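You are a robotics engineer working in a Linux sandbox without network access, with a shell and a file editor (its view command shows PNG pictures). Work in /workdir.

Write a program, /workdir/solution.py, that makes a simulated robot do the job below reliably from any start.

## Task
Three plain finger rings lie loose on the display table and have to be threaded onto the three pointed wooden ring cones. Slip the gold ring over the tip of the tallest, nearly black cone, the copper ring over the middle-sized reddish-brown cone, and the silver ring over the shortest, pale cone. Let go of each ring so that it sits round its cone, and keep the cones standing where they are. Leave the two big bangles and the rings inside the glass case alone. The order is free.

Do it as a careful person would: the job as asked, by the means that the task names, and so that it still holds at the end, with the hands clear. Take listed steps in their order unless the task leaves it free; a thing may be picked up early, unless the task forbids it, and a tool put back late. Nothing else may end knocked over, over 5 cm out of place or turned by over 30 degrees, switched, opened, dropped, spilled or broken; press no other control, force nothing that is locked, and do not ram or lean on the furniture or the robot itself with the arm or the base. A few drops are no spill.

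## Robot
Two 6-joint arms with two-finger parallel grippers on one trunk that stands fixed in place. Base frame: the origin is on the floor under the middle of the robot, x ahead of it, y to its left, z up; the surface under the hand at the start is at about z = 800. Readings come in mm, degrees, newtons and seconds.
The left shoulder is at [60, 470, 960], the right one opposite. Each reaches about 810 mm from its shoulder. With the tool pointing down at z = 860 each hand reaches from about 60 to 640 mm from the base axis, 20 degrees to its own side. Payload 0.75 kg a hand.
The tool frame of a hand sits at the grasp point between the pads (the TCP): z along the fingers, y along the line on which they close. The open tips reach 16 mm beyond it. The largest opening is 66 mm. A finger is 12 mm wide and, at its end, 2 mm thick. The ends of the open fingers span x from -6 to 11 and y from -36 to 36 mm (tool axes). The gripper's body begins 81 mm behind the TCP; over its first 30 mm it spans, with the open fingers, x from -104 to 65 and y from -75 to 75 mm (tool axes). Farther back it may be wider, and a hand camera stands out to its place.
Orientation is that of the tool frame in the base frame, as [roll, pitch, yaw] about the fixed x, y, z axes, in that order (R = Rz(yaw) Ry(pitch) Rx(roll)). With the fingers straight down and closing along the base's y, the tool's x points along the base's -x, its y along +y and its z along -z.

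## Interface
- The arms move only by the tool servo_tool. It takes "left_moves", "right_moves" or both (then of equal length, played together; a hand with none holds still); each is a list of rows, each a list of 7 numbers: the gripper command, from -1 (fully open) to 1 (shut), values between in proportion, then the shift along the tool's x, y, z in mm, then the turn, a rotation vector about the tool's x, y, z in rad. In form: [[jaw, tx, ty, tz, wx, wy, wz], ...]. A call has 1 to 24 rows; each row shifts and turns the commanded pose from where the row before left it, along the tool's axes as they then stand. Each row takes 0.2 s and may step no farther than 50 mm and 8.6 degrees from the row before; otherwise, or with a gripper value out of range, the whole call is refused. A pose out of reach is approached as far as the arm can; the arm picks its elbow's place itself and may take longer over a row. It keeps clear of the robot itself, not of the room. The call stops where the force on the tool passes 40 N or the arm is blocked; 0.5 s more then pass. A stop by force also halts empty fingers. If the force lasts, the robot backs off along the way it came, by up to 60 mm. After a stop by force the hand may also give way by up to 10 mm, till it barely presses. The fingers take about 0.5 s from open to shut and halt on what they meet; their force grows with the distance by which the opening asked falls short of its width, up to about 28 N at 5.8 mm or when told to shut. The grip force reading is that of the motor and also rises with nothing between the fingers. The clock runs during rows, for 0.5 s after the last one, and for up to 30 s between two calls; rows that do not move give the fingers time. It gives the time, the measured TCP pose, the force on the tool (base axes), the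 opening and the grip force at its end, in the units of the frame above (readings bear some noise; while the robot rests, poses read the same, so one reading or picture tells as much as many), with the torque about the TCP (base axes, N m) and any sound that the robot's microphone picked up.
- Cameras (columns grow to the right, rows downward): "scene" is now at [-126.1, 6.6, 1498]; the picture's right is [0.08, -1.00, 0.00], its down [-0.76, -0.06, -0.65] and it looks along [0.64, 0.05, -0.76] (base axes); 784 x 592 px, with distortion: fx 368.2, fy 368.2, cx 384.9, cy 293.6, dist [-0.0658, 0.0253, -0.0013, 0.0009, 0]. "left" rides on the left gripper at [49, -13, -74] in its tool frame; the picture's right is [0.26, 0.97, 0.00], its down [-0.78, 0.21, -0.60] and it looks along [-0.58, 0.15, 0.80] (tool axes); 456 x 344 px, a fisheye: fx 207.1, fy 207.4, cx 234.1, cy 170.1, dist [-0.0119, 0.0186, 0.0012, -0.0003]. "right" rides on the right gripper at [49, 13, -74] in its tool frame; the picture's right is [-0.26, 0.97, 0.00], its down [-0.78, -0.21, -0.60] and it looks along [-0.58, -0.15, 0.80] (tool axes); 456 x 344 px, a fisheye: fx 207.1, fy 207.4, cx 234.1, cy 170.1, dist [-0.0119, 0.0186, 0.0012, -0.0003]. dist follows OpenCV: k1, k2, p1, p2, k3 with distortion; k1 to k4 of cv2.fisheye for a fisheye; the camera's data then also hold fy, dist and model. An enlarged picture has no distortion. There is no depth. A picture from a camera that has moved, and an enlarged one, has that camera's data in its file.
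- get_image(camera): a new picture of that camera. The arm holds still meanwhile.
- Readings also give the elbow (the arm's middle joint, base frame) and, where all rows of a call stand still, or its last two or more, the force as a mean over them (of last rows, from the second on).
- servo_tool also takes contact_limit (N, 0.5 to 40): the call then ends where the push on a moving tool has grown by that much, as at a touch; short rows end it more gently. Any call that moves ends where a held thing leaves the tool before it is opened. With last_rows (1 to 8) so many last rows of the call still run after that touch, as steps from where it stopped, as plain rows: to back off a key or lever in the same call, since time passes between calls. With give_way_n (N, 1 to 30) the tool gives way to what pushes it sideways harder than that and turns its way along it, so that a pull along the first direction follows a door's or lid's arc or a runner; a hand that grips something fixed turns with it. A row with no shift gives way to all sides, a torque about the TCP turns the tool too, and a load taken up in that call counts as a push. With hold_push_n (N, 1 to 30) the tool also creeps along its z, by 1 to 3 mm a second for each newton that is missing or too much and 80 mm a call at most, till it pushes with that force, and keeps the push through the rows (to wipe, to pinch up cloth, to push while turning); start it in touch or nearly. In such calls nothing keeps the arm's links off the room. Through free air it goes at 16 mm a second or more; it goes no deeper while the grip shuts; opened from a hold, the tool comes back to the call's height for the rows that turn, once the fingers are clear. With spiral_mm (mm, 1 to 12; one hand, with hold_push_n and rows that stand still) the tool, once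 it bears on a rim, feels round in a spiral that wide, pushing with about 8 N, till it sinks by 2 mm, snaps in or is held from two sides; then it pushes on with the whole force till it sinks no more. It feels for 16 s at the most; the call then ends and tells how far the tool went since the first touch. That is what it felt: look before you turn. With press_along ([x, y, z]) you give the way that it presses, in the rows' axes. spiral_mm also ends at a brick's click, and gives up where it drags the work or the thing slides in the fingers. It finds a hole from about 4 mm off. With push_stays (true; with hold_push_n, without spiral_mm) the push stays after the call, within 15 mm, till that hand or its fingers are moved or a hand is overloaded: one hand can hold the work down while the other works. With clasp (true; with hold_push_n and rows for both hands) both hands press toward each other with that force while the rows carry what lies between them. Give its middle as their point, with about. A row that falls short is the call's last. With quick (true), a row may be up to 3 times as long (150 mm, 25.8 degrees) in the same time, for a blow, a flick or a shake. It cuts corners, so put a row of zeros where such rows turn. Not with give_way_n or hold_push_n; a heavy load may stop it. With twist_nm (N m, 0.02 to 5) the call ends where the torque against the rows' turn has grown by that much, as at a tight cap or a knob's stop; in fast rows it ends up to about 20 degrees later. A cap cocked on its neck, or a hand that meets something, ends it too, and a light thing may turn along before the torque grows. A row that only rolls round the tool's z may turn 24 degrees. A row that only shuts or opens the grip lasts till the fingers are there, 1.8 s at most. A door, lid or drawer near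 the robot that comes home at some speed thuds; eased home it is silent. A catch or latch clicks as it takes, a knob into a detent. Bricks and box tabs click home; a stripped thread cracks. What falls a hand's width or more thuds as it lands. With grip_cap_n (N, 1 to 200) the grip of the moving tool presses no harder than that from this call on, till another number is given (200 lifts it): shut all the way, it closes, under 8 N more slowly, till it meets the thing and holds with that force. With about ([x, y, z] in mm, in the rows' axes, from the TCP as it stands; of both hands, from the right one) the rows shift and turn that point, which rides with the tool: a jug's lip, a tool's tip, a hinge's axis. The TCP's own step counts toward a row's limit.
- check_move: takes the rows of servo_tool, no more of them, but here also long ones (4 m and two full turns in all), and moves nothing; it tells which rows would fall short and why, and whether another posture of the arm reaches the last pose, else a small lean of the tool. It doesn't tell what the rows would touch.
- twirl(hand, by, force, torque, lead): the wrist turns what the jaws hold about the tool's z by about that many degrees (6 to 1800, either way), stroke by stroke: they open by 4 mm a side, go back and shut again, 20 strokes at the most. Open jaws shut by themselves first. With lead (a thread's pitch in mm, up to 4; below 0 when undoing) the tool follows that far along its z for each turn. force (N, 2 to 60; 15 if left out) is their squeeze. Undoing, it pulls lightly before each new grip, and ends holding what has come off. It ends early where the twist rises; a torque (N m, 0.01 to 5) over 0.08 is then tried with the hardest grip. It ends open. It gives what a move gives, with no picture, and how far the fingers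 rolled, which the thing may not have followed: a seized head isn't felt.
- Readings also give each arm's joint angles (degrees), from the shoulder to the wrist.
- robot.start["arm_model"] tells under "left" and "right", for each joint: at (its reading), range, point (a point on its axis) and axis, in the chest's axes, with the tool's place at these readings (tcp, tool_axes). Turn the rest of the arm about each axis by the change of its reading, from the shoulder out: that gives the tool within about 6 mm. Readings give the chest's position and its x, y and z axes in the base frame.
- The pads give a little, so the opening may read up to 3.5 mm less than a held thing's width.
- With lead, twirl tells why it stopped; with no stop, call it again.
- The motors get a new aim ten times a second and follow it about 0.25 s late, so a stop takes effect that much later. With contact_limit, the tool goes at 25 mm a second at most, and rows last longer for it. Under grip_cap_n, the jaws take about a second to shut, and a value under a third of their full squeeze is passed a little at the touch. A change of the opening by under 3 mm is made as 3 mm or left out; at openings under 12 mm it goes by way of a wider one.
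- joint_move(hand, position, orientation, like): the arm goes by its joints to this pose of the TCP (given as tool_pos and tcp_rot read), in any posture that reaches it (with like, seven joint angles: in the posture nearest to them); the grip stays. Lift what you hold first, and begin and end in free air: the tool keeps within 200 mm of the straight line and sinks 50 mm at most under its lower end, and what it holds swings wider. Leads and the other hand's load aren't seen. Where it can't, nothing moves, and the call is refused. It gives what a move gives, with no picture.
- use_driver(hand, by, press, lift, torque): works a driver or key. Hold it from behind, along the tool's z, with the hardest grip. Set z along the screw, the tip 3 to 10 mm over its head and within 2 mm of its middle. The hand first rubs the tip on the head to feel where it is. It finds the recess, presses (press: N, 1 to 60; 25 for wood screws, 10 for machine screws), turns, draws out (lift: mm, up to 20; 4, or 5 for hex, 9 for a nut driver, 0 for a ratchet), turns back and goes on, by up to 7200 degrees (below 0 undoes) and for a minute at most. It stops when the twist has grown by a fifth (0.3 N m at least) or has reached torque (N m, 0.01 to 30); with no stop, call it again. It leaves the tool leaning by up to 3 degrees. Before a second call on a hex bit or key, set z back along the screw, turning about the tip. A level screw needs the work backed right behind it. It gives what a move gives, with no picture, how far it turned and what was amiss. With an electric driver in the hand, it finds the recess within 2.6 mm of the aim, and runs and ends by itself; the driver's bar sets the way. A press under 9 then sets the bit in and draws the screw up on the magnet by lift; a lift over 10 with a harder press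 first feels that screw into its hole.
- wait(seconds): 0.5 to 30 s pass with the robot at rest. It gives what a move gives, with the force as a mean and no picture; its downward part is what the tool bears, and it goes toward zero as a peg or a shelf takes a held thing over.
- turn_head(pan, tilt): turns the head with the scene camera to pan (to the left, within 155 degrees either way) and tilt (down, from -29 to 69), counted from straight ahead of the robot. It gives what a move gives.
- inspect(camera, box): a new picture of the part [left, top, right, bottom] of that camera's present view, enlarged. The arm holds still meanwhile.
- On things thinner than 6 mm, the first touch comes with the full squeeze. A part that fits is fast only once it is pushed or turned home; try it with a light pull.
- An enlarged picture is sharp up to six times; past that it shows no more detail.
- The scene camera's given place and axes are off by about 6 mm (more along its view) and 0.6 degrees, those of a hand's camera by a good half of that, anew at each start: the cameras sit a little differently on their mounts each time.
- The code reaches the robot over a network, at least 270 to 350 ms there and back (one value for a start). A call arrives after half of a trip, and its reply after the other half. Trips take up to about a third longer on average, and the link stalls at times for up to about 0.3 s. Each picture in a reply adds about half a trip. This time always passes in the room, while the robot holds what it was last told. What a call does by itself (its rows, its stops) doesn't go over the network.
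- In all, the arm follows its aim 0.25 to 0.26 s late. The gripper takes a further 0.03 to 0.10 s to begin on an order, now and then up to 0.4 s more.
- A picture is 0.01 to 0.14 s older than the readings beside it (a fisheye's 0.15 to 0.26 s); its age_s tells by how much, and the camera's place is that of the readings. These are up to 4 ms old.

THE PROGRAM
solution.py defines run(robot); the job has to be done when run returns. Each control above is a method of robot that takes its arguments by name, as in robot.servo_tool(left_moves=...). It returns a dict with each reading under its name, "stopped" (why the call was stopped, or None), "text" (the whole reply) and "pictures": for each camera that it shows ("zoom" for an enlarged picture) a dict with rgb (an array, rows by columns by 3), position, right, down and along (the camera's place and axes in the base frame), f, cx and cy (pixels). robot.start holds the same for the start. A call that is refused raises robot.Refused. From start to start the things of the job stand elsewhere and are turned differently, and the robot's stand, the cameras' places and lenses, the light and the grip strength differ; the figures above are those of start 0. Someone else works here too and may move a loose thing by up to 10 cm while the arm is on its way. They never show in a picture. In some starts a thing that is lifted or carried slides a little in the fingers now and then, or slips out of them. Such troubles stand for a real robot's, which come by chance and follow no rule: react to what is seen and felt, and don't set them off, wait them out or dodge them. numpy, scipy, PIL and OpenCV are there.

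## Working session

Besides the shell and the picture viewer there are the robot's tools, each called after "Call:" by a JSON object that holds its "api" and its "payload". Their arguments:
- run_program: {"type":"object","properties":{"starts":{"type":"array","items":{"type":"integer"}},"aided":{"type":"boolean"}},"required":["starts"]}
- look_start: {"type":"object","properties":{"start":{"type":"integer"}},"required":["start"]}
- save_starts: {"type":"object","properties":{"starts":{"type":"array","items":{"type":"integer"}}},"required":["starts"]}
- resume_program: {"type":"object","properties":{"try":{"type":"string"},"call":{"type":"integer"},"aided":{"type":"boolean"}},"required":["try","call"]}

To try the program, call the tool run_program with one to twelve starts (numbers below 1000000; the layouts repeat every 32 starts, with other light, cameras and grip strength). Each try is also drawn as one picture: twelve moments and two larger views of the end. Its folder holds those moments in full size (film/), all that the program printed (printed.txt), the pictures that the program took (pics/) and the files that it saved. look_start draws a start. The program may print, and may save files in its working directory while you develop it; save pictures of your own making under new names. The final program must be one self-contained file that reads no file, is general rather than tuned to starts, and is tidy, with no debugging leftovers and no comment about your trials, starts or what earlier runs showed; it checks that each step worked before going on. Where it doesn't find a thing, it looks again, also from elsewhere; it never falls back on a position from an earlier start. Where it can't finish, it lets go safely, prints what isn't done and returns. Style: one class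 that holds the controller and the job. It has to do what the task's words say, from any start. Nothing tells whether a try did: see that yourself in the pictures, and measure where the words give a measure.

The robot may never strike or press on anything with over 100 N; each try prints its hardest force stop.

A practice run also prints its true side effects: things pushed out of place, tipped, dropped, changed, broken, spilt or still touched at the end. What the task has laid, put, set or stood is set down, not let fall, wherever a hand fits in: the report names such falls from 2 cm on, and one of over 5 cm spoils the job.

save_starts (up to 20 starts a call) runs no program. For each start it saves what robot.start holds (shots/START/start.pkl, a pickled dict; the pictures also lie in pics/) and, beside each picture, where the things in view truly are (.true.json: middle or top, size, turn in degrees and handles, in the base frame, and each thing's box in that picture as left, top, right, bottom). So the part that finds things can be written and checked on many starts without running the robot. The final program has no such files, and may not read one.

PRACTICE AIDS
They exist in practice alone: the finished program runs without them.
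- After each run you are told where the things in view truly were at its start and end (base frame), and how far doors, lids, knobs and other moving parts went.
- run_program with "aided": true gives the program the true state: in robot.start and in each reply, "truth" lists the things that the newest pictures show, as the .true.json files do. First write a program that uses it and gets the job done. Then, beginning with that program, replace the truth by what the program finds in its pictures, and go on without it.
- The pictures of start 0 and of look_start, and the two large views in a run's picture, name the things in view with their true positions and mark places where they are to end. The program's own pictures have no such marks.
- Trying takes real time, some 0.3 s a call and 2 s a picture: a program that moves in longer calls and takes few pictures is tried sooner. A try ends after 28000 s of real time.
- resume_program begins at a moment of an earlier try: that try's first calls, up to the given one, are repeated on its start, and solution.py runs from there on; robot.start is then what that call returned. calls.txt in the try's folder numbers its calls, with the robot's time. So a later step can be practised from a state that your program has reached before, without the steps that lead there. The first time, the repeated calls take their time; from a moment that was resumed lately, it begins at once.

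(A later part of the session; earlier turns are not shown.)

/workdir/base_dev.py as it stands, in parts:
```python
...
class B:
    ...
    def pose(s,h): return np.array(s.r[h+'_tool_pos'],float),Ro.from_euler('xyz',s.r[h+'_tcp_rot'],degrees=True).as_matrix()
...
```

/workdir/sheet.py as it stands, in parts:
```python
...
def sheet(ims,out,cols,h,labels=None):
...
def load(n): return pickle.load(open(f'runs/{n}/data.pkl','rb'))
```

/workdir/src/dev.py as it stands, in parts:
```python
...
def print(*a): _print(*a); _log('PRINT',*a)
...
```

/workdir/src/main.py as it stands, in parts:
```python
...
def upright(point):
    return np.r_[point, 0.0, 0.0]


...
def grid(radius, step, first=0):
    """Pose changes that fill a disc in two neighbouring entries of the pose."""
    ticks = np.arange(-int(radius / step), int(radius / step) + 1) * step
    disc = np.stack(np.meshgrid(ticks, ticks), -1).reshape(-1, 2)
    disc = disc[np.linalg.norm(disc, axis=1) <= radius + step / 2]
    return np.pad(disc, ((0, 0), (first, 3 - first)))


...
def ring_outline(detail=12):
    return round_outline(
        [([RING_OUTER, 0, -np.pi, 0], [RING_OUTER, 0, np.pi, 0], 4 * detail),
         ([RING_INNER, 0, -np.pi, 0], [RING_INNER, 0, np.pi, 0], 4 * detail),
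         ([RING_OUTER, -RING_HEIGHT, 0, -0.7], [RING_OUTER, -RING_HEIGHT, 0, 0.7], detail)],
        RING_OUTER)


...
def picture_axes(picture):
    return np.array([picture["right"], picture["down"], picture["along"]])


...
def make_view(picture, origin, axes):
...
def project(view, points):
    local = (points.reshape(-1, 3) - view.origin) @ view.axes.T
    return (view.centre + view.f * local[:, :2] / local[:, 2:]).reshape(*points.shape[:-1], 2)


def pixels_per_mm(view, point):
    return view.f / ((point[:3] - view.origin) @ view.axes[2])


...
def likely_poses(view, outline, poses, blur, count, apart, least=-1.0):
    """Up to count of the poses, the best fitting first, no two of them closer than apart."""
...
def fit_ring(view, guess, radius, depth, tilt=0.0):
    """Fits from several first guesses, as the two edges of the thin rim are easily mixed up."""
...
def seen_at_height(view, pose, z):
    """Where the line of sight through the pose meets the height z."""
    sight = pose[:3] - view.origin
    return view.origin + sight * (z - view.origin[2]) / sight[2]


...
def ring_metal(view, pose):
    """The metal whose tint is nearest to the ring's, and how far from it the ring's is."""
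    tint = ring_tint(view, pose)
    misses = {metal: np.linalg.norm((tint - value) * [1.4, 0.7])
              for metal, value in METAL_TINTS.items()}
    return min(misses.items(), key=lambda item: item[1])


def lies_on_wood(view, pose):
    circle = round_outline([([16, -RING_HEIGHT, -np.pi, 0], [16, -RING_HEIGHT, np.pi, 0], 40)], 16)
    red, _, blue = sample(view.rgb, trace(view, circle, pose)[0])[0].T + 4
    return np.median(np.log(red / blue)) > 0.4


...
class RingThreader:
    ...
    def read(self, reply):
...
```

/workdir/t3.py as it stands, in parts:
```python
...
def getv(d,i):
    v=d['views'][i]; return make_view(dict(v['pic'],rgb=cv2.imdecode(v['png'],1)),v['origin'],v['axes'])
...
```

View /workdir/runs/021_start107/film.png

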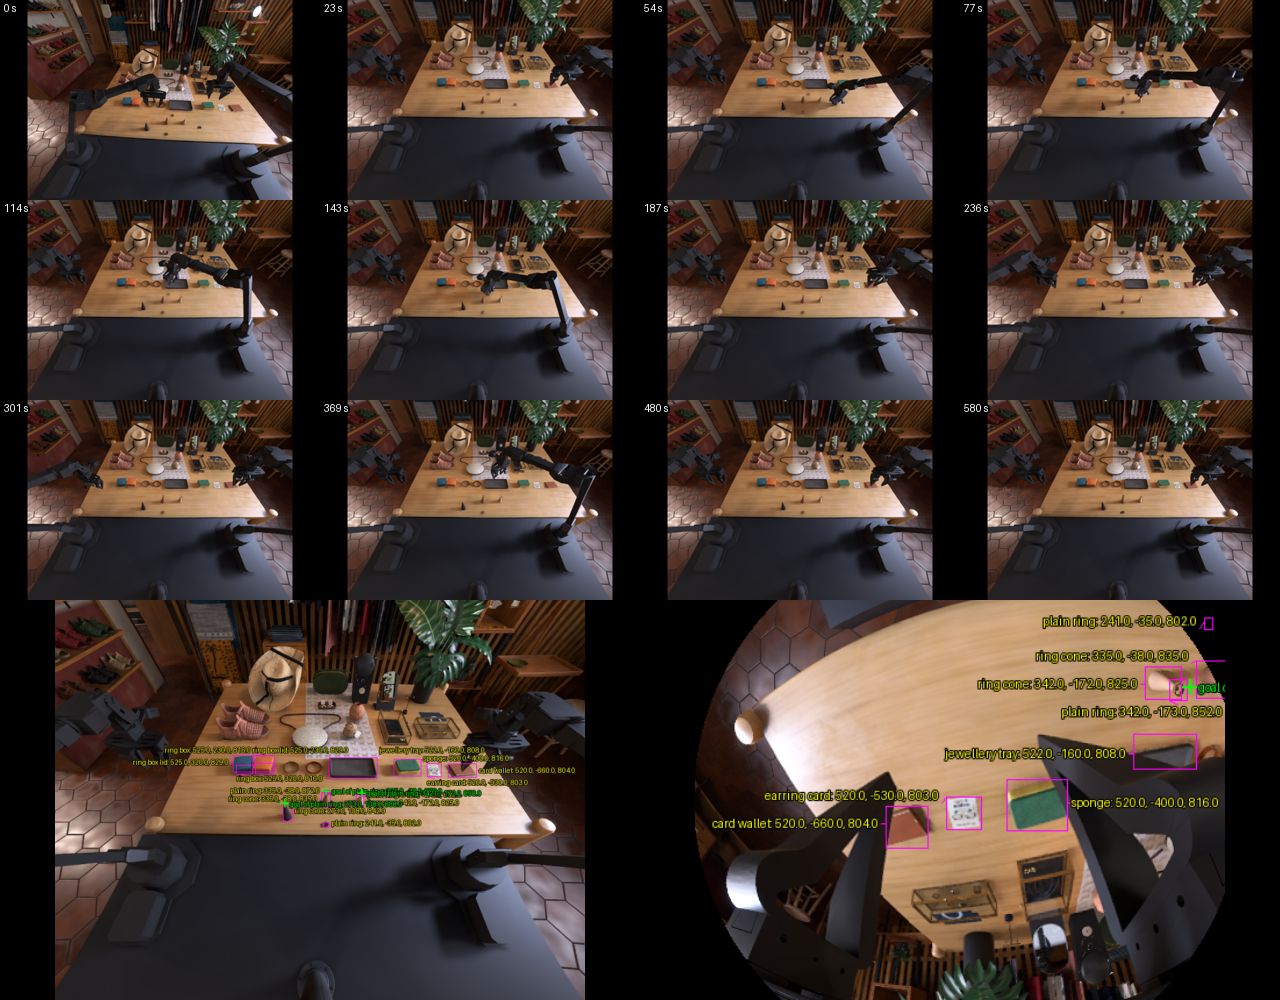

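View /workdir/runs/021_start100/film.png

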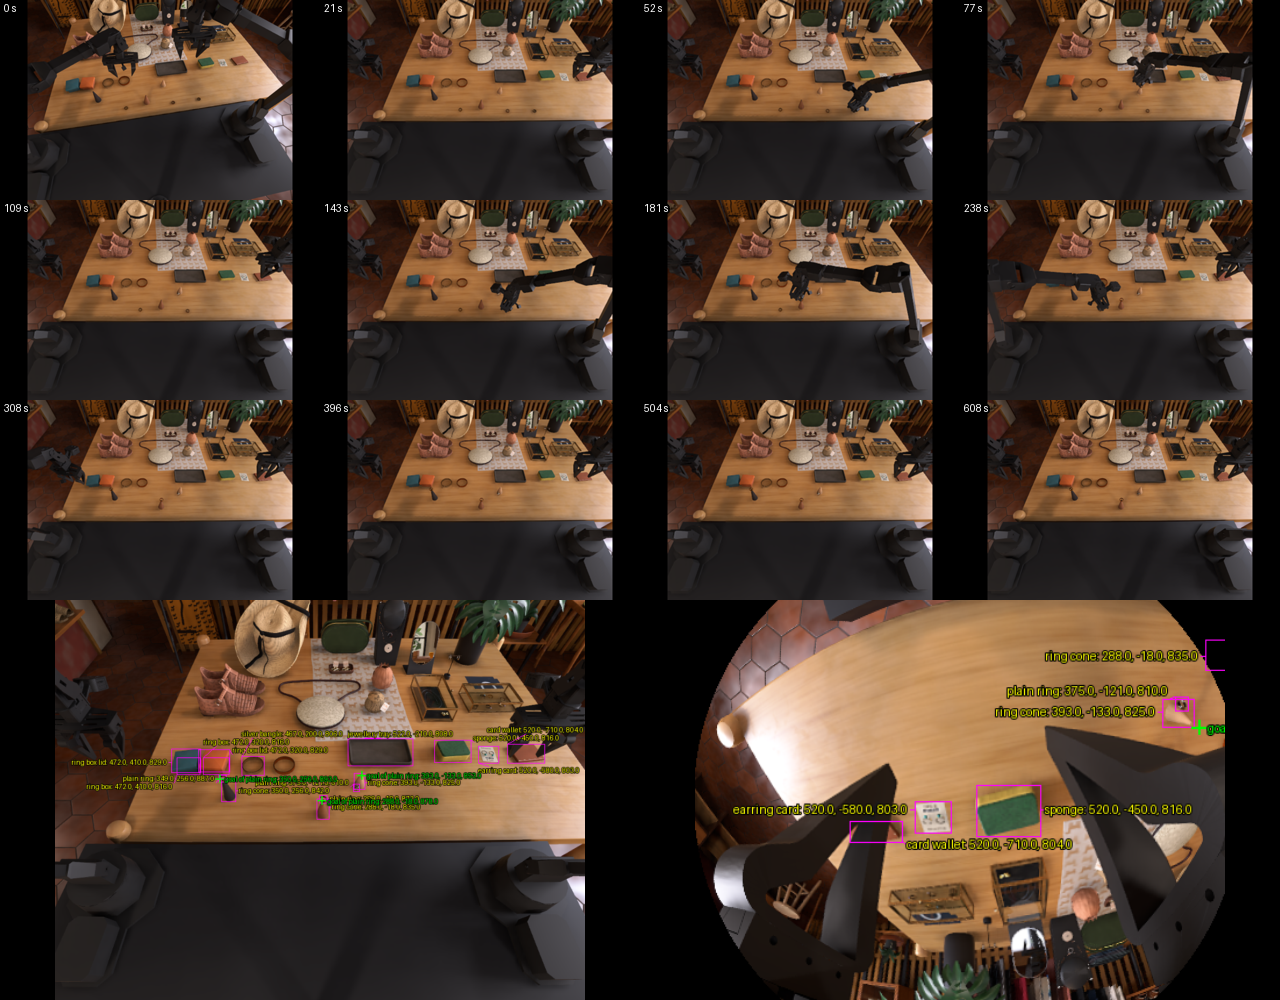

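```bash
cd /workdir && cat sheet.py; cat src/dev.py; cat > pv.py <<'EOF'
import sys,cv2
from sheet import sheet
# usage: pv.py run out cols h callnumbers...
ims=[cv2.imread(f'runs/{sys.argv[1]}/pics/{int(a):03d}_zoom.png') for a in sys.argv[5:]]
sheet(ims,'v/'+sys.argv[2],int(sys.argv[3]),int(sys.argv[4]),sys.argv[5:])
EOF
python pv.py 021_start107 a.png 3 330 87 95 96 99 101 116 118 120 126 137 148 108; sed -n 1,62p runs/021_start100/calls.txt | tr '\n' ';'; ls runs/021_start100/pics | grep png | tr '\n' ' '
```

```text
import pickle,sys,cv2,numpy as np
def sheet(ims,out,cols,h,labels=None):
    o=[]
    for i,a in enumerate(ims):
        a=np.ascontiguousarray(a); w=int(a.shape[1]*h/a.shape[0]); a=cv2.resize(a,(w,h),interpolation=cv2.INTER_AREA if h<a.shape[0] else cv2.INTER_CUBIC)
        if labels:
            for j,l in enumerate(str(labels[i]).split('\n')): cv2.putText(a,l,(3,12+12*j),0,.4,(255,255,255),1)
        o.append(a)
    W=max(a.shape[1] for a in o); o=[np.pad(a,((0,0),(0,W-a.shape[1]),(0,0))) for a in o]
    while len(o)%cols:o.append(o[0]*0)
    cv2.imwrite(out,np.vstack([np.hstack(o[i:i+cols]) for i in range(0,len(o),cols)])[...,::-1])
def load(n): return pickle.load(open(f'runs/{n}/data.pkl','rb'))


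# ---- development wrapper ----
import pickle as _pk, sys as _sys, time as _time
np.set_printoptions(precision=1,suppress=True,linewidth=200)
_LOG=[];_FITS=[];_VIEWS=[];_MOVES=[]
def _log(*a): _LOG.append(' '.join(str(x) for x in a))
_print=print
def print(*a): _print(*a); _log('PRINT',*a)
_mv=make_view
def make_view(picture,origin,axes):
    v=_mv(picture,origin,axes); v.id=len(_VIEWS)
    f=_sys._getframe(1); names=[]
    while f: names.append(f.f_code.co_name); f=f.f_back
    _VIEWS.append(dict(pic={k:picture[k] for k in('f','cx','cy')},png=cv2.imencode('.png',picture['rgb'])[1],origin=origin,axes=axes,by=[n for n in names if n not in('w','zoom','hand_view','head_view')][:2])); return v
_fit=fit
def fit(view,outline,guess,spread,slack=.5):
    p,s=_fit(view,outline,guess,spread,slack)
    if _sys._getframe(1).f_code.co_name=='fit_cone' or _sys._getframe(2).f_code.co_name=='fit_cone': return p,s
    if slack<.5:
        if _FITS[-1]['by']=='facets':
            if _FITS[-1]['sup']>=s: return p,s
            _FITS.pop()
        _FITS.append(dict(view=view.id,pose=p,sup=s,uv=trace(view,outline,p)[0][0],by='facets')); return p,s
    _FITS.append(dict(view=view.id,pose=p,sup=s,uv=trace(view,outline,p)[0][0],by=_sys._getframe(1).f_code.co_name))
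    if _VIEWS[view.id]['by'][0] not in('survey','sweep') or s>.45: _log('   fit',view.id,_VIEWS[view.id]['by'][0],_FITS[-1]['by'],p[:3],np.degrees(p[3:]),'%.2f'%s)
    return p,s
def _wrapf(name,keep=False):
    f=globals()[name]
    def w(*a,**k):
        if keep: _VIEWS[a[0].id].setdefault('calls',[]).append((name,a[1:],k))
        r=f(*a,**k)
        if name=='fit_cone':
            _FITS.append(dict(view=a[0].id,pose=r[0],sup=r[1],uv=trace(a[0],cone_outline(a[2]),r[0])[0][0],by='fit_cone'))
            if r[1]>.45 or _VIEWS[a[0].id]['by'][0] not in('survey','sweep'): _log('   fit',a[0].id,_VIEWS[a[0].id]['by'][0],'fit_cone',a[2],r[0][:3],np.degrees(r[0][3:]),'%.2f'%r[1])
        if not keep and (name!='ring_tint' or _FITS[-1]['sup']>.5): _log('   ',name,a[0].id,np.round(np.array(r,float),2).tolist())
        return r
    globals()[name]=w
_wrapf('ring_tint');_wrapf('fit_cone',True);_wrapf('fit_ring',True)
def _wrap(name,after):
    f=getattr(RingThreader,name,None)
    if f is None: return
    def w(s,*a,**k):
        r=f(s,*a,**k); after(s,r,*a,**k); return r
    setattr(RingThreader,name,w)
_R={}
def _rd(s,r,reply):
    _R['r']=reply
    x=[l for l in reply['text'].split('\n') if not l.startswith(('left_','right_','t:','chest','head','left joints','right joints'))]
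    if x: _log('TEXT',reply['t'],x)
_wrap('read',_rd)
def _mvlog(tag):
    def g(s,r,arm,goal,*a,**k):
        by=_sys._getframe(2).f_code.co_name; _MOVES.append((tag,by,a[1:],arm.grip-goal))
        _log(' ',_R['r']['t'],tag,by,arm.name[0],goal,'err',arm.grip-goal,'F',np.array(_R['r'][arm.name+'_wrist_force']).round(),'w',arm.width)
    return g
_wrap('glide',_mvlog('glide'));_wrap('nudge',_mvlog('nudge'));_wrap('hop',_mvlog('hop'))
_wrap('set_opening',lambda s,r,arm,o:_log('  opening',o,arm.width,_R['r'][arm.name+'_finger_force'],arm.grip))
_wrap('plan',lambda s,r,m:_log('PLAN',m,r[0].name,'lean %.0f'%np.degrees(r[1]),'twist %.0f'%np.degrees(np.arctan2(-r[2][0,1],r[2][1,1])-s.heading_to(r[0],s.rings[m].place)),'clutter',len(s.rings[m].clutter),'RELAY'*int(r[3])))
_wrap('survey',lambda s,r,*a,**k:_log('SURVEY',sorted(s.done),*[f'{t}{m[0]} {x.place[:2]} {x.score:.2f}' for t,D in(('R',s.rings),('C',s.cones)) for m,x in D.items()]))
_wrap('sight_ring',lambda s,r,arm,*a:_log('   ring-grip',(r[0][:3]-arm.grip)@arm.axes))
_wrap('sight_cone',lambda s,r,arm,*a:_log('   CONE',len(_VIEWS)-1,r[0][:3],np.degrees(r[0][3:]),'%.2f'%_FITS[-1]['sup'],'off',r[1],'held',s.load.top,np.degrees(arm.axes@s.load.axis)[:2]))
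_wrap('let_go',lambda s,r:_log('LETGO'))
_wrap('level_by',lambda s,r,arm,*a:_log('   level',np.degrees(arm.tilt),r,'rel',r-arm.grip))
def run(robot):
    t=_time.process_time()
    try: RingThreader(robot).run()
    finally:
        _log('cpu',_time.process_time()-t)
        open('log.txt','w').write('\n'.join(_LOG)+'\n'); _pk.dump(dict(fits=_FITS,views=_VIEWS,moves=_MOVES),open('data.pkl','wb'))
1 1.4 s turn_head;2 1.8 s get_image;3 7.6 s servo_tool;4 8.9 s servo_tool;5 13.9 s servo_tool;6 14.3 s inspect;7 14.9 s inspect;8 15.5 s inspect;9 16.1 s inspect;10 16.8 s inspect;11 21.1 s inspect;12 21.9 s inspect;13 22.7 s inspect;14 31.5 s servo_tool;15 31.9 s inspect;16 32.9 s inspect;17 36.9 s servo_tool;18 37.2 s inspect;19 40.4 s servo_tool;20 40.8 s inspect;21 44.0 s servo_tool;22 44.3 s inspect;23 48.2 s servo_tool;24 48.5 s inspect;25 52.1 s servo_tool;26 57.8 s servo_tool;27 58.2 s inspect;28 62.8 s servo_tool;29 63.1 s inspect;30 68.5 s servo_tool;31 70.4 s servo_tool;32 72.3 s servo_tool;33 72.7 s inspect;34 77.0 s servo_tool;35 77.3 s inspect;36 79.8 s servo_tool;37 81.9 s servo_tool;38 83.8 s servo_tool;39 84.2 s inspect;40 88.3 s servo_tool;41 88.7 s inspect;42 92.3 s servo_tool;43 96.0 s servo_tool;44 101.7 s servo_tool;45 102.8 s servo_tool;46 103.1 s inspect;47 103.7 s inspect;48 104.3 s inspect;49 104.9 s inspect;50 105.5 s inspect;51 108.9 s inspect;52 109.8 s inspect;53 110.6 s inspect;54 120.6 s servo_tool;55 121.1 s inspect;56 125.0 s servo_tool;57 127.4 s servo_tool;58 127.8 s inspect;59 130.9 s servo_tool;60 131.3 s inspect;61 134.8 s servo_tool;62 135.1 s inspect;000_left.png 000_right.png 000_scene.png 002_scene.png 008_zoom.png 009_zoom.png 010_zoom.png 011_zoom.png 012_zoom.png 013_zoom.png 015_zoom.png 016_zoom.png 019_zoom.png 020_zoom.png 023_zoom.png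 025_zoom.png 028_zoom.png 030_zoom.png 035_zoom.png 037_zoom.png 043_zoom.png 046_zoom.png 051_zoom.png 053_zoom.png 060_zoom.png 061_zoom.png 062_zoom.png 063_zoom.png 064_zoom.png 065_zoom.png 067_zoom.png 068_zoom.png 071_zoom.png 075_zoom.png 077_zoom.png 080_zoom.png 082_zoom.png 086_zoom.png 089_zoom.png 091_zoom.png 094_zoom.png 096_zoom.png 099_zoom.png 101_zoom.png 104_zoom.png 106_zoom.png 108_zoom.png 115_zoom.png 116_zoom.png 117_zoom.png 118_zoom.png 119_zoom.png 120_zoom.png 121_zoom.png 122_zoom.png 126_zoom.png 127_zoom.png 130_zoom.png 133_zoom.png 135_zoom.png 137_zoom.png 142_zoom.png 144_zoom.png 146_zoom.png 149_zoom.png 151_zoom.png 153_zoom.png 158_zoom.png 159_zoom.png 160_zoom.png 161_zoom.png 162_zoom.png 163_zoom.png 164_zoom.png 165_zoom.png 168_zoom.png 170_zoom.png 172_zoom.png 175_zoom.png 177_zoom.png 181_zoom.png 183_zoom.png 185_zoom.png 188_zoom.png 190_zoom.png 193_zoom.png 194_zoom.png 195_zoom.png 196_zoom.png 197_zoom.png 198_zoom.png 199_zoom.png 200_zoom.png 201_zoom.png 202_zoom.png 203_zoom.png 205_zoom.png 208_zoom.png 210_zoom.png 212_zoom.png 215_zoom.png 218_zoom.png 220_zoom.png 223_zoom.png 225_zoom.png 227_zoom.png 230_zoom.png 231_zoom.png 232_zoom.png 233_zoom.png 234_zoom.png 235_zoom.png 236_zoom.png 237_zoom.png 238_zoom.png 239_zoom.png 240_zoom.png 242_zoom.png 244_zoom.png 247_zoom.png 249_zoom.png 251_zoom.png 255_zoom.png 257_zoom.png 259_zoom.png 261_zoom.png 264_zoom.png 266_zoom.png 267_zoom.png 268_zoom.png [ WARN:0@0.025] global loadsave.cpp:275 findDecoder imread_('runs/021_start107/pics/087_zoom.png'): can't open/read file: check file path/integrity
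[ WARN:0@0.025] global loadsave.cpp:275 findDecoder imread_('runs/021_start107/pics/095_zoom.png'): can't open/read file: check file path/integrity
[ WARN:0@0.038] global loadsave.cpp:275 findDecoder imread_('runs/021_start107/pics/099_zoom.png'): can't open/read file: check file path/integrity
[ WARN:0@0.049] global loadsave.cpp:275 findDecoder imread_('runs/021_start107/pics/116_zoom.png'): can't open/read file: check file path/integrity
[ WARN:0@0.049] global loadsave.cpp:275 findDecoder imread_('runs/021_start107/pics/118_zoom.png'): can't open/read file: check file path/integrity
Traceback (most recent call last):
  File "/workdir/pv.py", line 5, in <module>
    sheet(ims,'v/'+sys.argv[2],int(sys.argv[3]),int(sys.argv[4]),sys.argv[5:])
    ~~~~~^^^^^^^^^^^^^^^^^^^^^^^^^^^^^^^^^^^^^^^^^^^^^^^^^^^^^^^^^^^^^^^^^^^^^
  File "/workdir/sheet.py", line 5, in sheet
    a=np.ascontiguousarray(a); w=int(a.shape[1]*h/a.shape[0]); a=cv2.resize(a,(w,h),interpolation=cv2.INTER_AREA if h<a.shape[0] else cv2.INTER_CUBIC)
                                     ~~~~~~~^^^
IndexError: tuple index out of range
```

View /workdir/v/a.png

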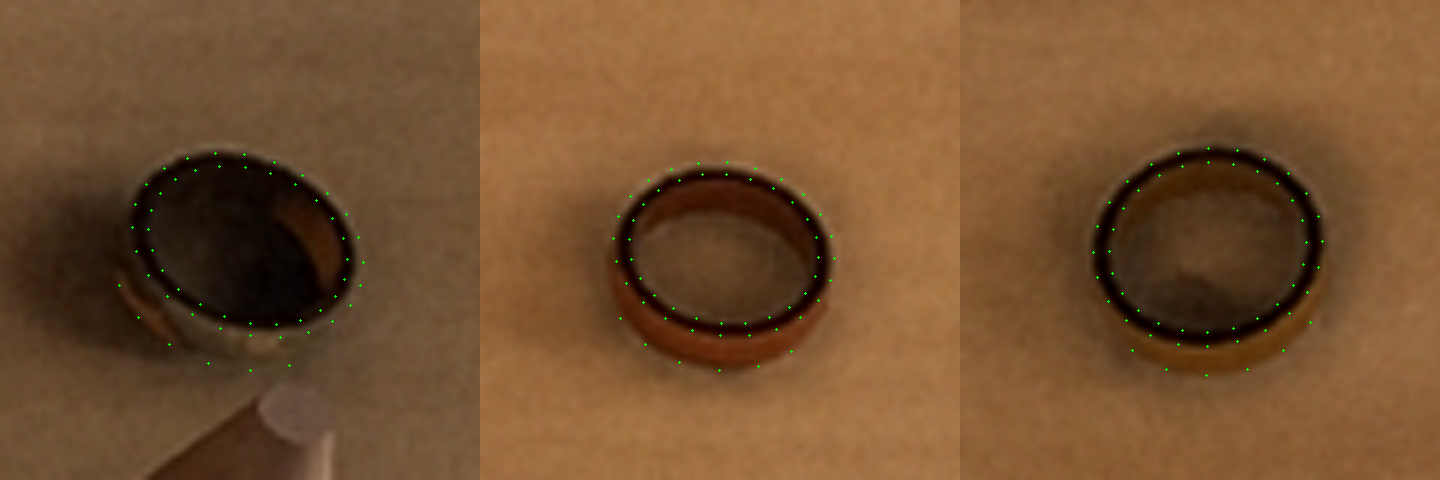

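```bash
cd /workdir && cat > pv.py <<'EOF'
import sys,cv2,glob
from sheet import sheet
# usage: pv.py run out cols h callnumbers...
def zooms(run):
    calls=[int(l.split()[0]) for l in open(f'runs/{run}/calls.txt') if 'inspect' in l]
    return dict(zip(calls,sorted(glob.glob(f'runs/{run}/pics/*_zoom.png'))))
if __name__=='__main__':
    Z=zooms(sys.argv[1])
    ims=[cv2.imread(Z[int(a)])[...,::-1] for a in sys.argv[5:]]
    sheet(ims,'v/'+sys.argv[2],int(sys.argv[3]),int(sys.argv[4]),sys.argv[5:])
EOF
python pv.py 021_start107 b107.png 3 330 95 96 99 101 116 118 120 126 137 && python pv.py 021_start100 b100.png 3 330 27 29 33 35 39 41 47 51 52
```

```text
(no output)
```

View /workdir/v/b107.png

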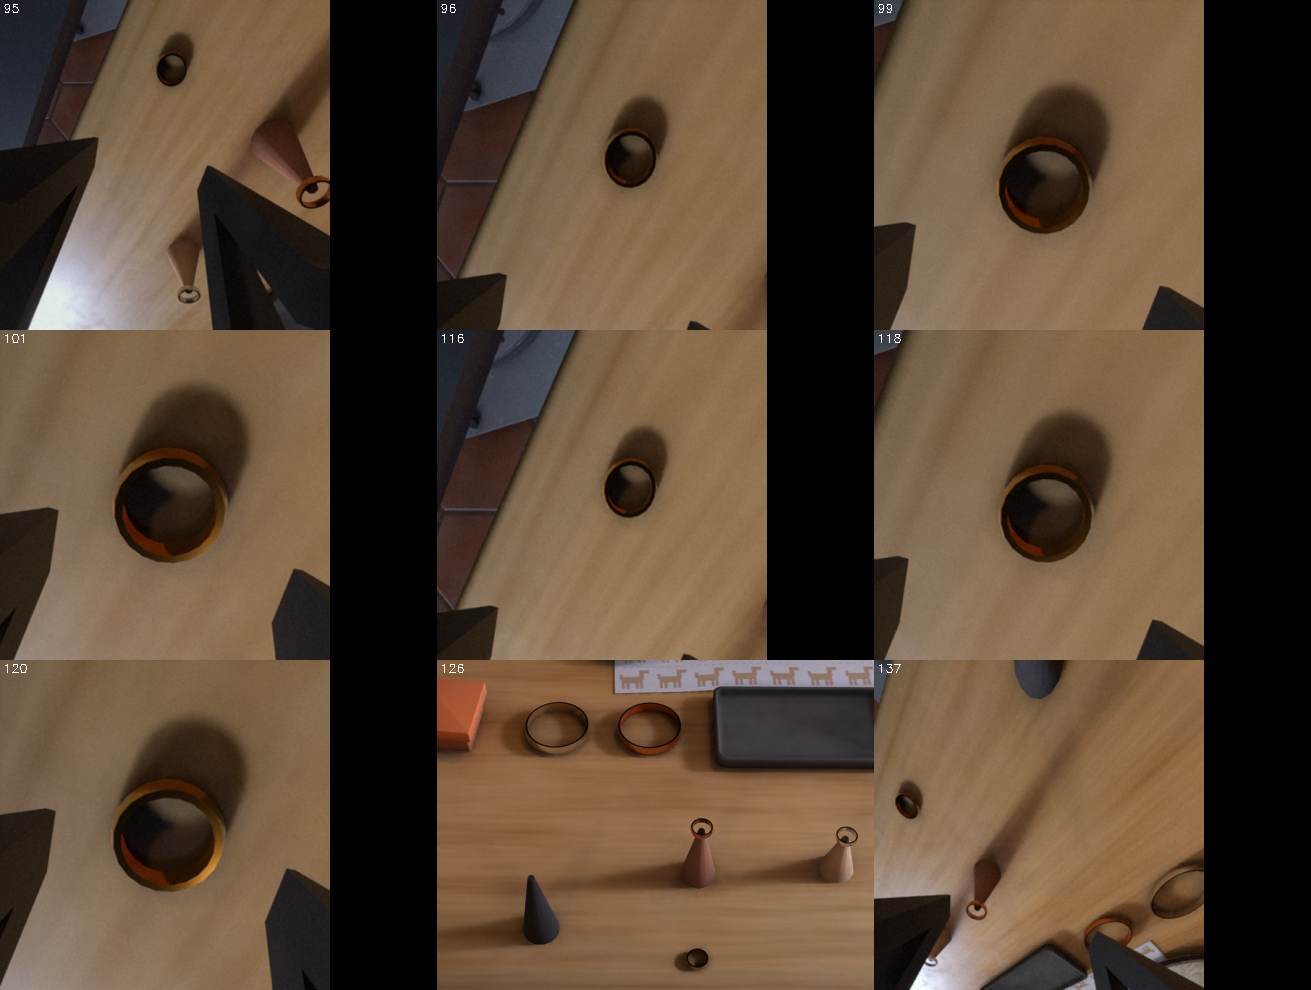

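View /workdir/v/b100.png

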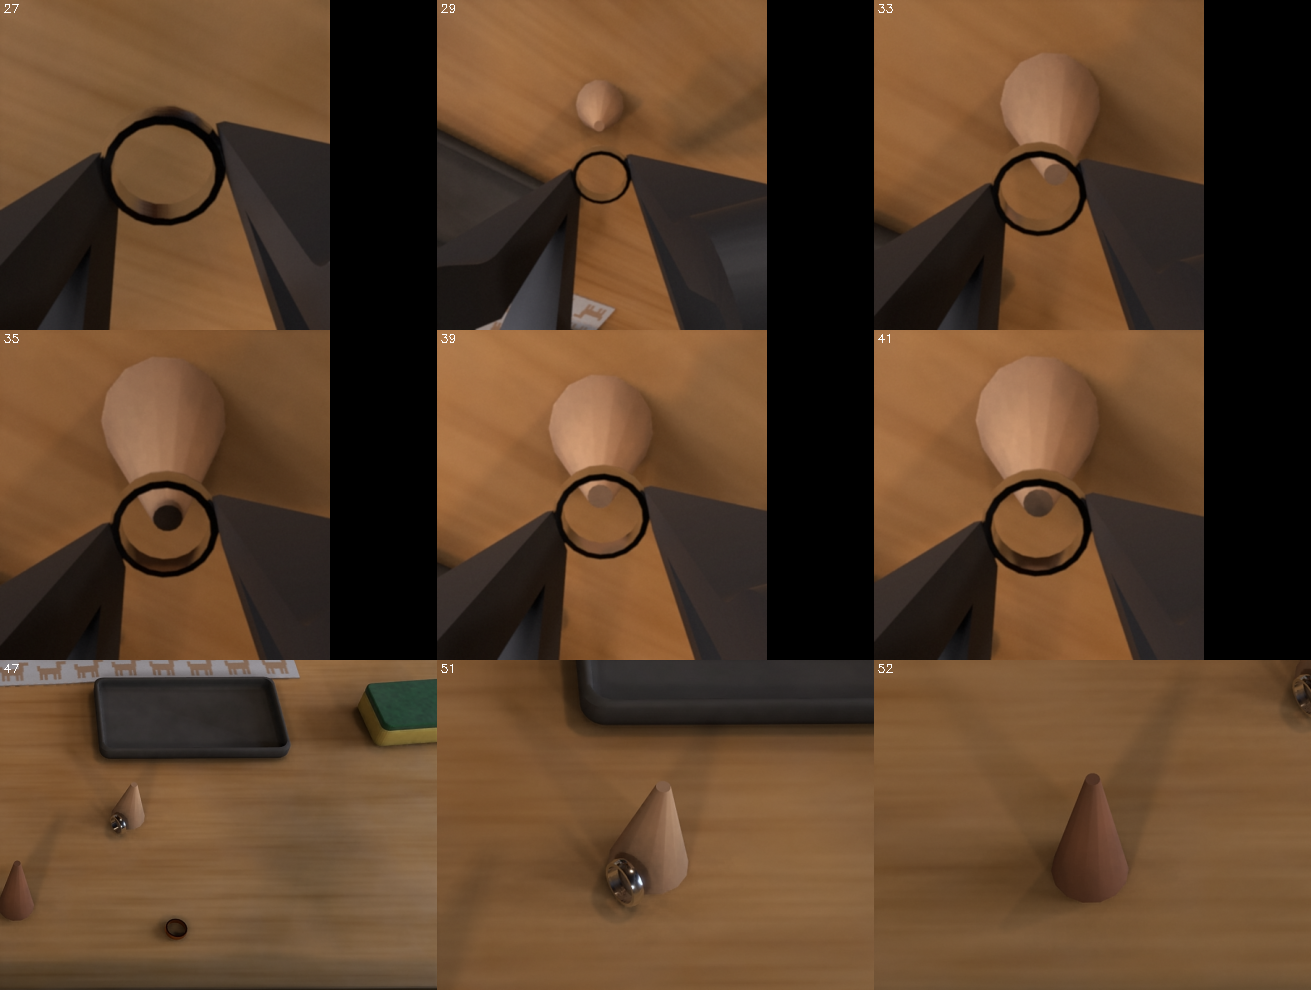

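```bash
cd /workdir && cat t13.py | head -60; ls shots | tr '\n' ' '; cat runs/021_start107/pics/$(ls runs/021_start107/pics | grep zoom.json | sed -n 45p); nproc
```

```text
from t3 import *
import glob,main
from multiprocessing import Pool
cv2.setNumThreads(1)
def job(run):
    d=load(run); R=[]; C=[]
    for i,y in enumerate((-440,-220,0,220,440)):
        view=getv(d,i); places=upright(np.array([390,y,800.]))+grid(215,2)
        for g in likely_poses(view, ring_outline(3), places+upright(UP*5), 1.0, 6, 18, 0.35):
            p,s=fit_ring(view,g,2,35); m,miss=ring_metal(view,p); R.append((s-miss,s,m,p[2],seen_at_height(view,p,805),lies_on_wood(view,p)))
        for place in likely_poses(view, cone_outline(68,3), places, 1.0, 5, 18, 0.35):
            f={m:fit_cone(view,place,h,10,35) for m,h in CONE_HEIGHTS.items()}; o=sorted(f,key=lambda m:-f[m][1]); C.append((f[o[0]][1],f[o[1]][1],o[0],f[o[0]][0][2],seen_at_height(view,f[o[0]][0],800),True))
    out=''
    for L in(R,C):
        L.sort(key=lambda r:-r[0]); K=[]
        for r in L:
            if r[5] and all(np.linalg.norm(r[4]-k[4])>15 for k in K): K.append(r)
        out+=' '.join('%s %.2f(%.2f) %+3.0f'%(r[2][0],r[0],r[1],r[3]-r[4][2]) for r in K[:3])+(' / %.2f'%K[3][0] if len(K)>3 else '')+' | '
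    S=[]
    for i,v in enumerate(d['views']):
        if v['by'][0]=='sight_ring':
            c=v['calls'][0][1]; old=max(f['sup'] for f in d['fits'] if f['view']==i)
            if old<.8: S.append('%.2f>%.2f'%(old,fit_ring(getv(d,i),*c)[1]))
    return run[4:]+' '+out+' '.join(S)
with Pool(2) as P:
    for l in P.map(job,[r.split('/')[1] for r in sorted(glob.glob('runs/%s*'%sys.argv[1]))]): print(l)
0 1 10 11 12 13 14 15 16 17 18 19 2 20 21 22 23 24 25 26 27 28 29 3 30 31 4 5 6 7 8 9 {"position": [-131.4, 0.1, 1491.0], "right": [0.0024, -1.0, 0.0], "down": [-0.8179, -0.0019, -0.5753], "along": [0.5753, 0.0014, -0.8179], "f": 1658.9, "cx": 1239.7, "cy": 352.7, "age_s": 0.045}2
```

```bash
cd /workdir && cat src/main.py src/dev.py > solution.py
```

```text
(no output)
```

Call:
{"api": "run_program", "payload": {"starts": [100,107]}}

```text
start 100: the program ran to its end; ended at 314 s after 141 calls; force stops 0; side effects: none; picture: runs/022_start100/film.png
truly, at the start (base frame, mm): plain ring middle [269.0, 99.0, 802.0], turned -171.0 degrees; ring cone middle [350.0, 256.0, 842.0], turned 43.0 degrees; plain ring middle [260.0, -165.0, 802.0], turned 124.0 degrees; ring cone middle [288.0, -18.0, 835.0], turned -24.0 degrees; plain ring middle [257.0, -316.0, 802.0], turned 85.0 degrees; ring cone middle [393.0, -133.0, 825.0], turned 131.0 degrees; copper bangle middle [467.0, 100.0, 806.0], turned -90.0 degrees; silver bangle middle [467.0, 200.0, 806.0], turned -90.0 degrees; ring box lid middle [472.0, 320.0, 829.0], turned -96.0 degrees; ring box middle [472.0, 320.0, 816.0], turned -96.0 degrees; jewellery tray middle [522.0, -210.0, 808.0], turned -90.0 degrees; ring box lid middle [472.0, 410.0, 829.0], turned -82.0 degrees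; ring box middle [472.0, 410.0, 816.0], turned -82.0 degrees; round palm bag middle [714.0, -19.0, 819.0], turned -90.0 degrees
truly, at the end (base frame, mm): plain ring middle [350.0, 255.0, 887.0], turned -147.0 degrees; ring cone middle [350.0, 256.0, 842.0], turned 43.0 degrees; plain ring middle [288.0, -18.0, 872.0], turned 136.0 degrees; ring cone middle [288.0, -18.0, 835.0], turned -24.0 degrees; plain ring middle [392.0, -134.0, 852.0], turned 82.0 degrees; ring cone middle [393.0, -133.0, 825.0], turned 131.0 degrees; ring box lid middle [472.0, 410.0, 829.0], turned -82.0 degrees; ring box middle [472.0, 410.0, 816.0], turned -82.0 degrees; ring box lid middle [472.0, 320.0, 829.0], turned -96.0 degrees; sponge middle [520.0, -450.0, 816.0]; ring box middle [472.0, 320.0, 816.0], turned -96.0 degrees; earring card middle [520.0, -580.0, 803.0], turned -96.0 degrees; silver bangle middle [467.0, 200.0, 806.0], turned -90.0 degrees; card wallet middle [520.0, -710.0, 804.0], turned -83.0 degrees; jewellery tray middle [522.0, -210.0, 808.0], turned -90.0 degrees
Trouble: the ring is not where it was seen.
Done: the silver ring is on its cone.
Done: the copper ring is on its cone.
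Done: the gold ring is on its cone.

start 107: the program ran to its end; ended at 271 s after 123 calls; force stops 0; side effects: none; picture: runs/022_start107/film.png
truly, at the start (base frame, mm): plain ring middle [241.0, -35.0, 802.0], turned -146.0 degrees; ring cone middle [273.0, 108.0, 842.0], turned 179.0 degrees; plain ring middle [408.0, -85.0, 802.0], turned -94.0 degrees; ring cone middle [335.0, -38.0, 835.0], turned 116.0 degrees; plain ring middle [308.0, -287.0, 802.0], turned -174.0 degrees; ring cone middle [342.0, -172.0, 825.0], turned 7.0 degrees; copper bangle middle [520.0, 10.0, 806.0], turned -90.0 degrees; silver bangle middle [520.0, 110.0, 806.0], turned -90.0 degrees; ring box lid middle [525.0, 230.0, 829.0], turned -96.0 degrees; sponge middle [520.0, -400.0, 816.0]; ring box middle [525.0, 230.0, 816.0], turned -96.0 degrees; jewellery tray middle [522.0, -160.0, 808.0], turned -90.0 degrees; ring box lid middle [525.0, 320.0, 829.0], turned -82.0 degrees; ring box middle [525.0, 320.0, 816.0], turned -82.0 degrees; earring card middle [520.0, -530.0, 803.0], turned -96.0 degrees; round palm bag middle [714.0, 31.0, 819.0], turned -90.0 degrees
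truly, at the end (base frame, mm): plain ring middle [273.0, 108.0, 887.0], turned -135.0 degrees; ring cone middle [273.0, 108.0, 842.0], turned 179.0 degrees; plain ring middle [336.0, -38.0, 872.0], turned -87.0 degrees; ring cone middle [335.0, -38.0, 835.0], turned 116.0 degrees; plain ring middle [342.0, -172.0, 852.0], turned -169.0 degrees; ring cone middle [342.0, -172.0, 825.0], turned 7.0 degrees; sponge middle [520.0, -400.0, 816.0]; earring card middle [520.0, -530.0, 803.0], turned -96.0 degrees; ring box lid middle [525.0, 320.0, 829.0], turned -82.0 degrees; ring box middle [525.0, 320.0, 816.0], turned -82.0 degrees; card wallet middle [520.0, -660.0, 804.0], turned -83.0 degrees; ring box lid middle [525.0, 230.0, 829.0], turned -96.0 degrees; ring box middle [525.0, 230.0, 816.0], turned -96.0 degrees; jewellery tray middle [522.0, -160.0, 808.0], turned -90.0 degrees
Done: the silver ring is on its cone.
Done: the copper ring is on its cone.
Done: the gold ring is on its cone.
```

```bash
cd /workdir && cp src/main.py solution.py; grep -n "PLAN\|ring_tint\|SURVEY" runs/022_start107/log.txt | cut -c1-220; cat t3.py
```

```text
298:    ring_tint 1 [-0.02, -0.07]
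310:SURVEY [] Rs [ 301.8 -290.5] 0.61 Rc [403.3 -87.3] 0.65 Rg [235.6 -36.7] 0.74 Cc [330.3 -40. ] 0.97 Cs [ 336.9 -175. ] 0.93 Cg [268.7 107.5] 0.99
311:PLAN silver right lean 0 twist -0 clutter 0 
337:    ring_tint 11 [-0.02, -0.04]
940:SURVEY ['silver'] Rc [403.3 -87.3] 0.67 Rg [235.6 -36.7] 0.72 Cc [330.5 -40.1] 0.96 Cs [ 336.9 -175. ] 0.89 Cg [268.7 107.5] 1.00
941:PLAN copper right lean 0 twist 0 clutter 1 
966:    ring_tint 30 [-0.44, -0.39]
1562:    ring_tint 41 [-0.2, -0.6]
1575:SURVEY ['copper', 'silver'] Rg [235.5 -36.7] 0.75 Cc [330.7 -40. ] 0.95 Cs [ 336.9 -175.1] 0.89 Cg [268.6 107.5] 0.99
1576:PLAN gold left lean 0 twist 0 clutter 0 
1603:    ring_tint 50 [-0.41, -1.21]
2167:SURVEY ['copper', 'gold', 'silver'] Cc [330.6 -39.9] 0.98 Cs [ 336.9 -175.1] 0.89 Cg [268.8 107.5] 1.00
import sys,time; sys.path.insert(0,'src')
from main import *; from sheet import *
np.set_printoptions(precision=2,suppress=True,linewidth=200)
def getv(d,i):
    v=d['views'][i]; return make_view(dict(v['pic'],rgb=cv2.imdecode(v['png'],1)),v['origin'],v['axes'])
def rigid(parts):
    def outline(view,poses):
        R=turn(np.cross(UP,axis_of(poses)))
        return np.einsum('nij,pkj->npki',R,parts)+poses[:,None,None,:3]
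    return outline
def facet(view,pose,height,phase,N=16,R=17.,r=3.,inner=False):
    a=phase+np.arange(N+1)*2*np.pi/N; c=np.c_[np.cos(a),np.sin(a),0*a]; F=c*R; T=c*r+UP*height
    eye=(view.origin-pose[:3])@turn(np.cross(UP,axis_of(pose)))
    seen=(np.cross(F[1:]-F[:-1],T[:-1]-F[:-1])*(eye-F[:-1])).sum(1)>0
    P=[pieces(T[k],T[k+1],1) for k in range(N)]+[pieces(F[k],F[k+1],6) for k in range(N) if seen[k]]+[pieces(F[k],T[k],24) for k in range(N) if seen[k]!=seen[k-1]]
    return rigid(np.vstack(P))
def resid(view,o,p):
    pts,n=trace(view,o,p); e,c=nearest_edges(view,pts[0],n[0],2.); m=((pts[0]-e)*n[0]).sum(1); return np.mean(c*np.exp(-(m/.35)**2))
if __name__=='__main__':
  for run in('009_start0','010_start0','011_start0','014_start0'):
    d=load(run)
    for f in d['fits']:
        vv=d['views'][f['view']]
        if vv['by'][0]!='_sc' or f['sup']<.5: continue
        h=vv['calls'][0][1][1]; v=getv(d,f['view']); out=[]
        for N in (14,16,18,20):
            best=[]
            for ph in np.arange(8)/8*2*np.pi/N:
                o=facet(v,f['pose'],h,ph,N); p,s=fit(v,o,f['pose'],[5,5,5,.05,.05]); best.append((resid(v,o,p),ph,p))
            b=max(best,key=lambda x:x[0]); out.append(b)
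        b=out[1]; print(run[:3],f['view'],h,f['pose'][:3],[round(float(x[0]),2) for x in out],'%.0f'%np.degrees(b[1]),b[2][:3]-f['pose'][:3],np.degrees(b[2][3:]))
```

```bash
cd /workdir && cat > t14.py <<'EOF'
# collects ring views with known metal
from t3 import *
import glob,json,pickle,re
from pv import zooms
from multiprocessing import Pool
cv2.setNumThreads(1)
def truth(start):
    T=[]
    for f in glob.glob(f'shots/{start%32}/pics/*.true.json'):
        j=json.load(open(f)); T+=j if isinstance(j,list) else j.get('things',[])
    return T
if __name__=='__main__':
    print(open(glob.glob('shots/11/pics/*scene.true.json')[0]).read()[:900])
EOF
python t14.py; ls runs | tr '\n' ' '
```

```text
{"time_s": 0.0, "things": [{"name": "plain ring", "centre": [241.0, -35.0, 802.0], "size": [21.0, 20.0, 5.0], "yaw": -146.0, "tilt": 0, "foot_top_z": [800.0, 805.0], "box": [346, 255, 355, 263]}, {"name": "ring cone", "centre": [273.0, 108.0, 842.0], "size": [34.0, 34.0, 85.0], "yaw": 179.0, "tilt": 0, "foot_top_z": [800.0, 885.0], "box": [277, 240, 296, 267]}, {"name": "plain ring", "centre": [408.0, -85.0, 802.0], "size": [21.0, 20.0, 5.0], "yaw": -94.0, "tilt": 0, "foot_top_z": [800.0, 805.0], "box": [353, 196, 361, 204]}, {"name": "ring cone", "centre": [335.0, -38.0, 835.0], "size": [34.0, 34.0, 70.0], "yaw": 116.0, "tilt": 0, "foot_top_z": [800.0, 870.0], "box": [337, 209, 351, 233]}, {"name": "plain ring", "centre": [308.0, -287.0, 802.0], "size": [21.0, 20.0, 5.0], "yaw": -174.0, "tilt": 0, "foot_top_z": [800.0, 805.0], "box": [439, 212, 448, 220]}, {"name": "ring cone", "centre"
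003_start0 004_start1 004_start2 004_start3 005_start1 006_start1 006_start20 006_start23 006_start4 007_start4 008_start0 009_start0 010_start0 011_start0 012_start0 013_start0 014_start0 015_start0 015_start1 015_start4 016_start0 016_start1 017_start18 017_start2 017_start22 017_start24 017_start5 017_start9 018_start10 018_start11 018_start12 018_start18 018_start22 018_start6 018_start7 018_start8 019_start13 019_start14 019_start15 019_start16 019_start17 019_start19 019_start20 019_start21 019_start23 019_start27 019_start28 019_start50 020_start25 020_start26 020_start29 020_start30 020_start31 020_start32 020_start33 020_start34 020_start35 020_start36 020_start37 020_start59 021_start100 021_start101 021_start102 021_start103 021_start104 021_start105 021_start106 021_start107 021_start108 021_start109 021_start110 021_start111 022_start100 022_start107 
```

```bash
cd /workdir && cat > t14.py <<'EOF'
# collects ring views with known metal
from t3 import *
import glob,json,pickle,re,os
from pv import zooms
from multiprocessing import Pool
cv2.setNumThreads(1)
def picview(f):
    j=json.load(open(f[:-3]+'json')); j['rgb']=cv2.imread(f)[...,::-1]
    return make_view(j,np.array(j['position']),picture_axes(j))
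def pack(view,pose):
    c=project(view,pose[None,:3])[0]; r=int(24*pixels_per_mm(view,pose)); lo=np.maximum(c.astype(int)-r,0)
    return dict(rgb=view.rgb[lo[1]:lo[1]+2*r,lo[0]:lo[0]+2*r].astype(np.float16),origin=view.origin,axes=view.axes,f=view.f,centre=view.centre-lo)
def job(run):
    out=[]; Z=list(zooms(run).values())[:5]; R=[]
    for f,y in zip(Z,(-440,-220,0,220,440)):
        view=picview(f); places=upright(np.array([390,y,805.]))+grid(215,2)
        for g in likely_poses(view, ring_outline(3), places, 1.0, 6, 18, 0.35):
            p,s=fit_ring(view,g,2,35)
            if lies_on_wood(view,p): R.append((s,seen_at_height(view,p,805),pack(view,p),p))
    R.sort(key=lambda r:-r[0]); K=[]
    for r in R:
        if all(np.linalg.norm(r[1]-k[1])>15 for k in K): K.append(r)
    T=sorted(K[:3],key=lambda r:-r[1][1])
    for r in R:
        m=[n for n,t in zip(('gold','copper','silver'),T) if np.linalg.norm(r[1]-t[1])<4]
        out.append(dict(run=run,cam='head',metal=m[0] if m else None,sup=r[0],view=r[2],pose=r[3],place=r[1]))
    if os.path.exists(f'runs/{run}/data.pkl'):
        d=load(run); metal=None; ids={}
        for l in open(f'runs/{run}/log.txt'):
            if l.startswith('PLAN'): metal=l.split()[1]; n=0
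            m=re.match(r'\s+fit (\d+) sight_ring',l)
            if m and int(m[1]) not in ids: ids[int(m[1])]=(metal,n); n+=1
        for i,(metal,n) in ids.items():
            f=max((f for f in d['fits'] if f['view']==i),key=lambda f:f['sup'])
            if f['sup']>.6 and n<3: out.append(dict(run=run,cam='hand%d'%n,metal=metal,sup=f['sup'],view=pack(getv(d,i),f['pose']),pose=f['pose'],id=i))
    return out
if __name__=='__main__':
    runs=[r.split('/')[1] for r in sorted(glob.glob('runs/*')) if int(r[5:8])>=18]
    with Pool(2) as P: D=sum(P.map(job,runs),[])
    pickle.dump(D,open('tints.pkl','wb')); print(len(D))
EOF
time python t14.py; ls -la tints.pkl
```

```text
1260
-rw-r--r-- 1 agent agent 212442509 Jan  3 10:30 tints.pkl
real	2m10.370s
user	4m13.151s
sys	0m2.891s
```

```bash
cd /workdir && cat > t15.py <<'EOF'
from t3 import *
import pickle
D=pickle.load(open('tints.pkl','rb'))
for d in D:
    d['v']=SimpleNamespace(**d['view']); d['v'].rgb=d['v'].rgb.astype(np.float32)
def plot(fn,out,xr=(-.8,.3),yr=(-1.6,.4)):
    ims=[]
    for cam in('head','hand0','hand1','hand2'):
        im=np.full((600,330,3),255,np.uint8)
        P=lambda t:(int((t[0]-xr[0])/(xr[1]-xr[0])*330),int((yr[1]-t[1])/(yr[1]-yr[0])*600))
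        for g in np.arange(-2,2,.2):
            cv2.line(im,P((g,-9)),P((g,9)),(225,225,225) if abs(g)>.01 else (120,120,120)); cv2.line(im,P((-9,g)),P((9,g)),(225,225,225) if abs(g)>.01 else (120,120,120))
        for d in D:
            if d['cam']==cam and d['v'].rgb.size and (d['metal'] or d['sup']>.5):
                cv2.circle(im,P(fn(d['v'],d['pose'])),2,{'gold':(200,160,0),'copper':(220,0,0),'silver':(0,0,255),None:(0,160,0)}[d['metal']],-1)
        cv2.putText(im,cam,(5,15),0,.5,(0,0,0)); ims.append(im)
    sheet(ims,out,4,600)
if __name__=='__main__':
    plot(ring_tint,'v/t.png')
    T=[d for d in D if d['cam']=='head']
    print('false sup',np.sort([d['sup'] for d in T if not d['metal']])[::-1][:15])
    best={}
    for d in T:
        if d['metal']:
            m,miss=ring_metal(d['v'],d['pose']); k=d['run'],d['metal']; best[k]=max(best.get(k,(-9,)),(d['sup']-miss,d['sup'],m))
    for k in sorted(best,key=best.get)[:14]: print(k,np.round(best[k][:2],2),best[k][2])
    print(np.sort([b[1] for b in best.values()])[:15])
EOF
python t15.py
```

```text
false sup [0.54 0.54 0.53 0.53 0.52 0.52 0.52 0.52 0.51 0.51 0.5  0.5  0.5  0.5  0.5 ]
('022_start107', 'silver') [0.61 0.64] silver
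('021_start107', 'silver') [0.63 0.65] silver
('021_start107', 'copper') [0.63 0.73] copper
('018_start10', 'silver') [0.64 0.66] silver
('022_start107', 'copper') [0.65 0.76] copper
('019_start13', 'silver') [0.65 0.67] silver
('021_start108', 'silver') [0.65 0.69] silver
('021_start104', 'copper') [0.66 0.74] copper
('020_start37', 'silver') [0.67 0.69] silver
('019_start27', 'silver') [0.68 0.69] silver
('018_start8', 'copper') [0.68 0.84] copper
('018_start6', 'copper') [0.68 0.83] copper
('021_start102', 'silver') [0.69 0.7 ] silver
('019_start16', 'silver') [0.71 0.76] silver
[0.64 0.65 0.66 0.67 0.69 0.69 0.69 0.7  0.73 0.73 0.73 0.74 0.74 0.75 0.76]
```

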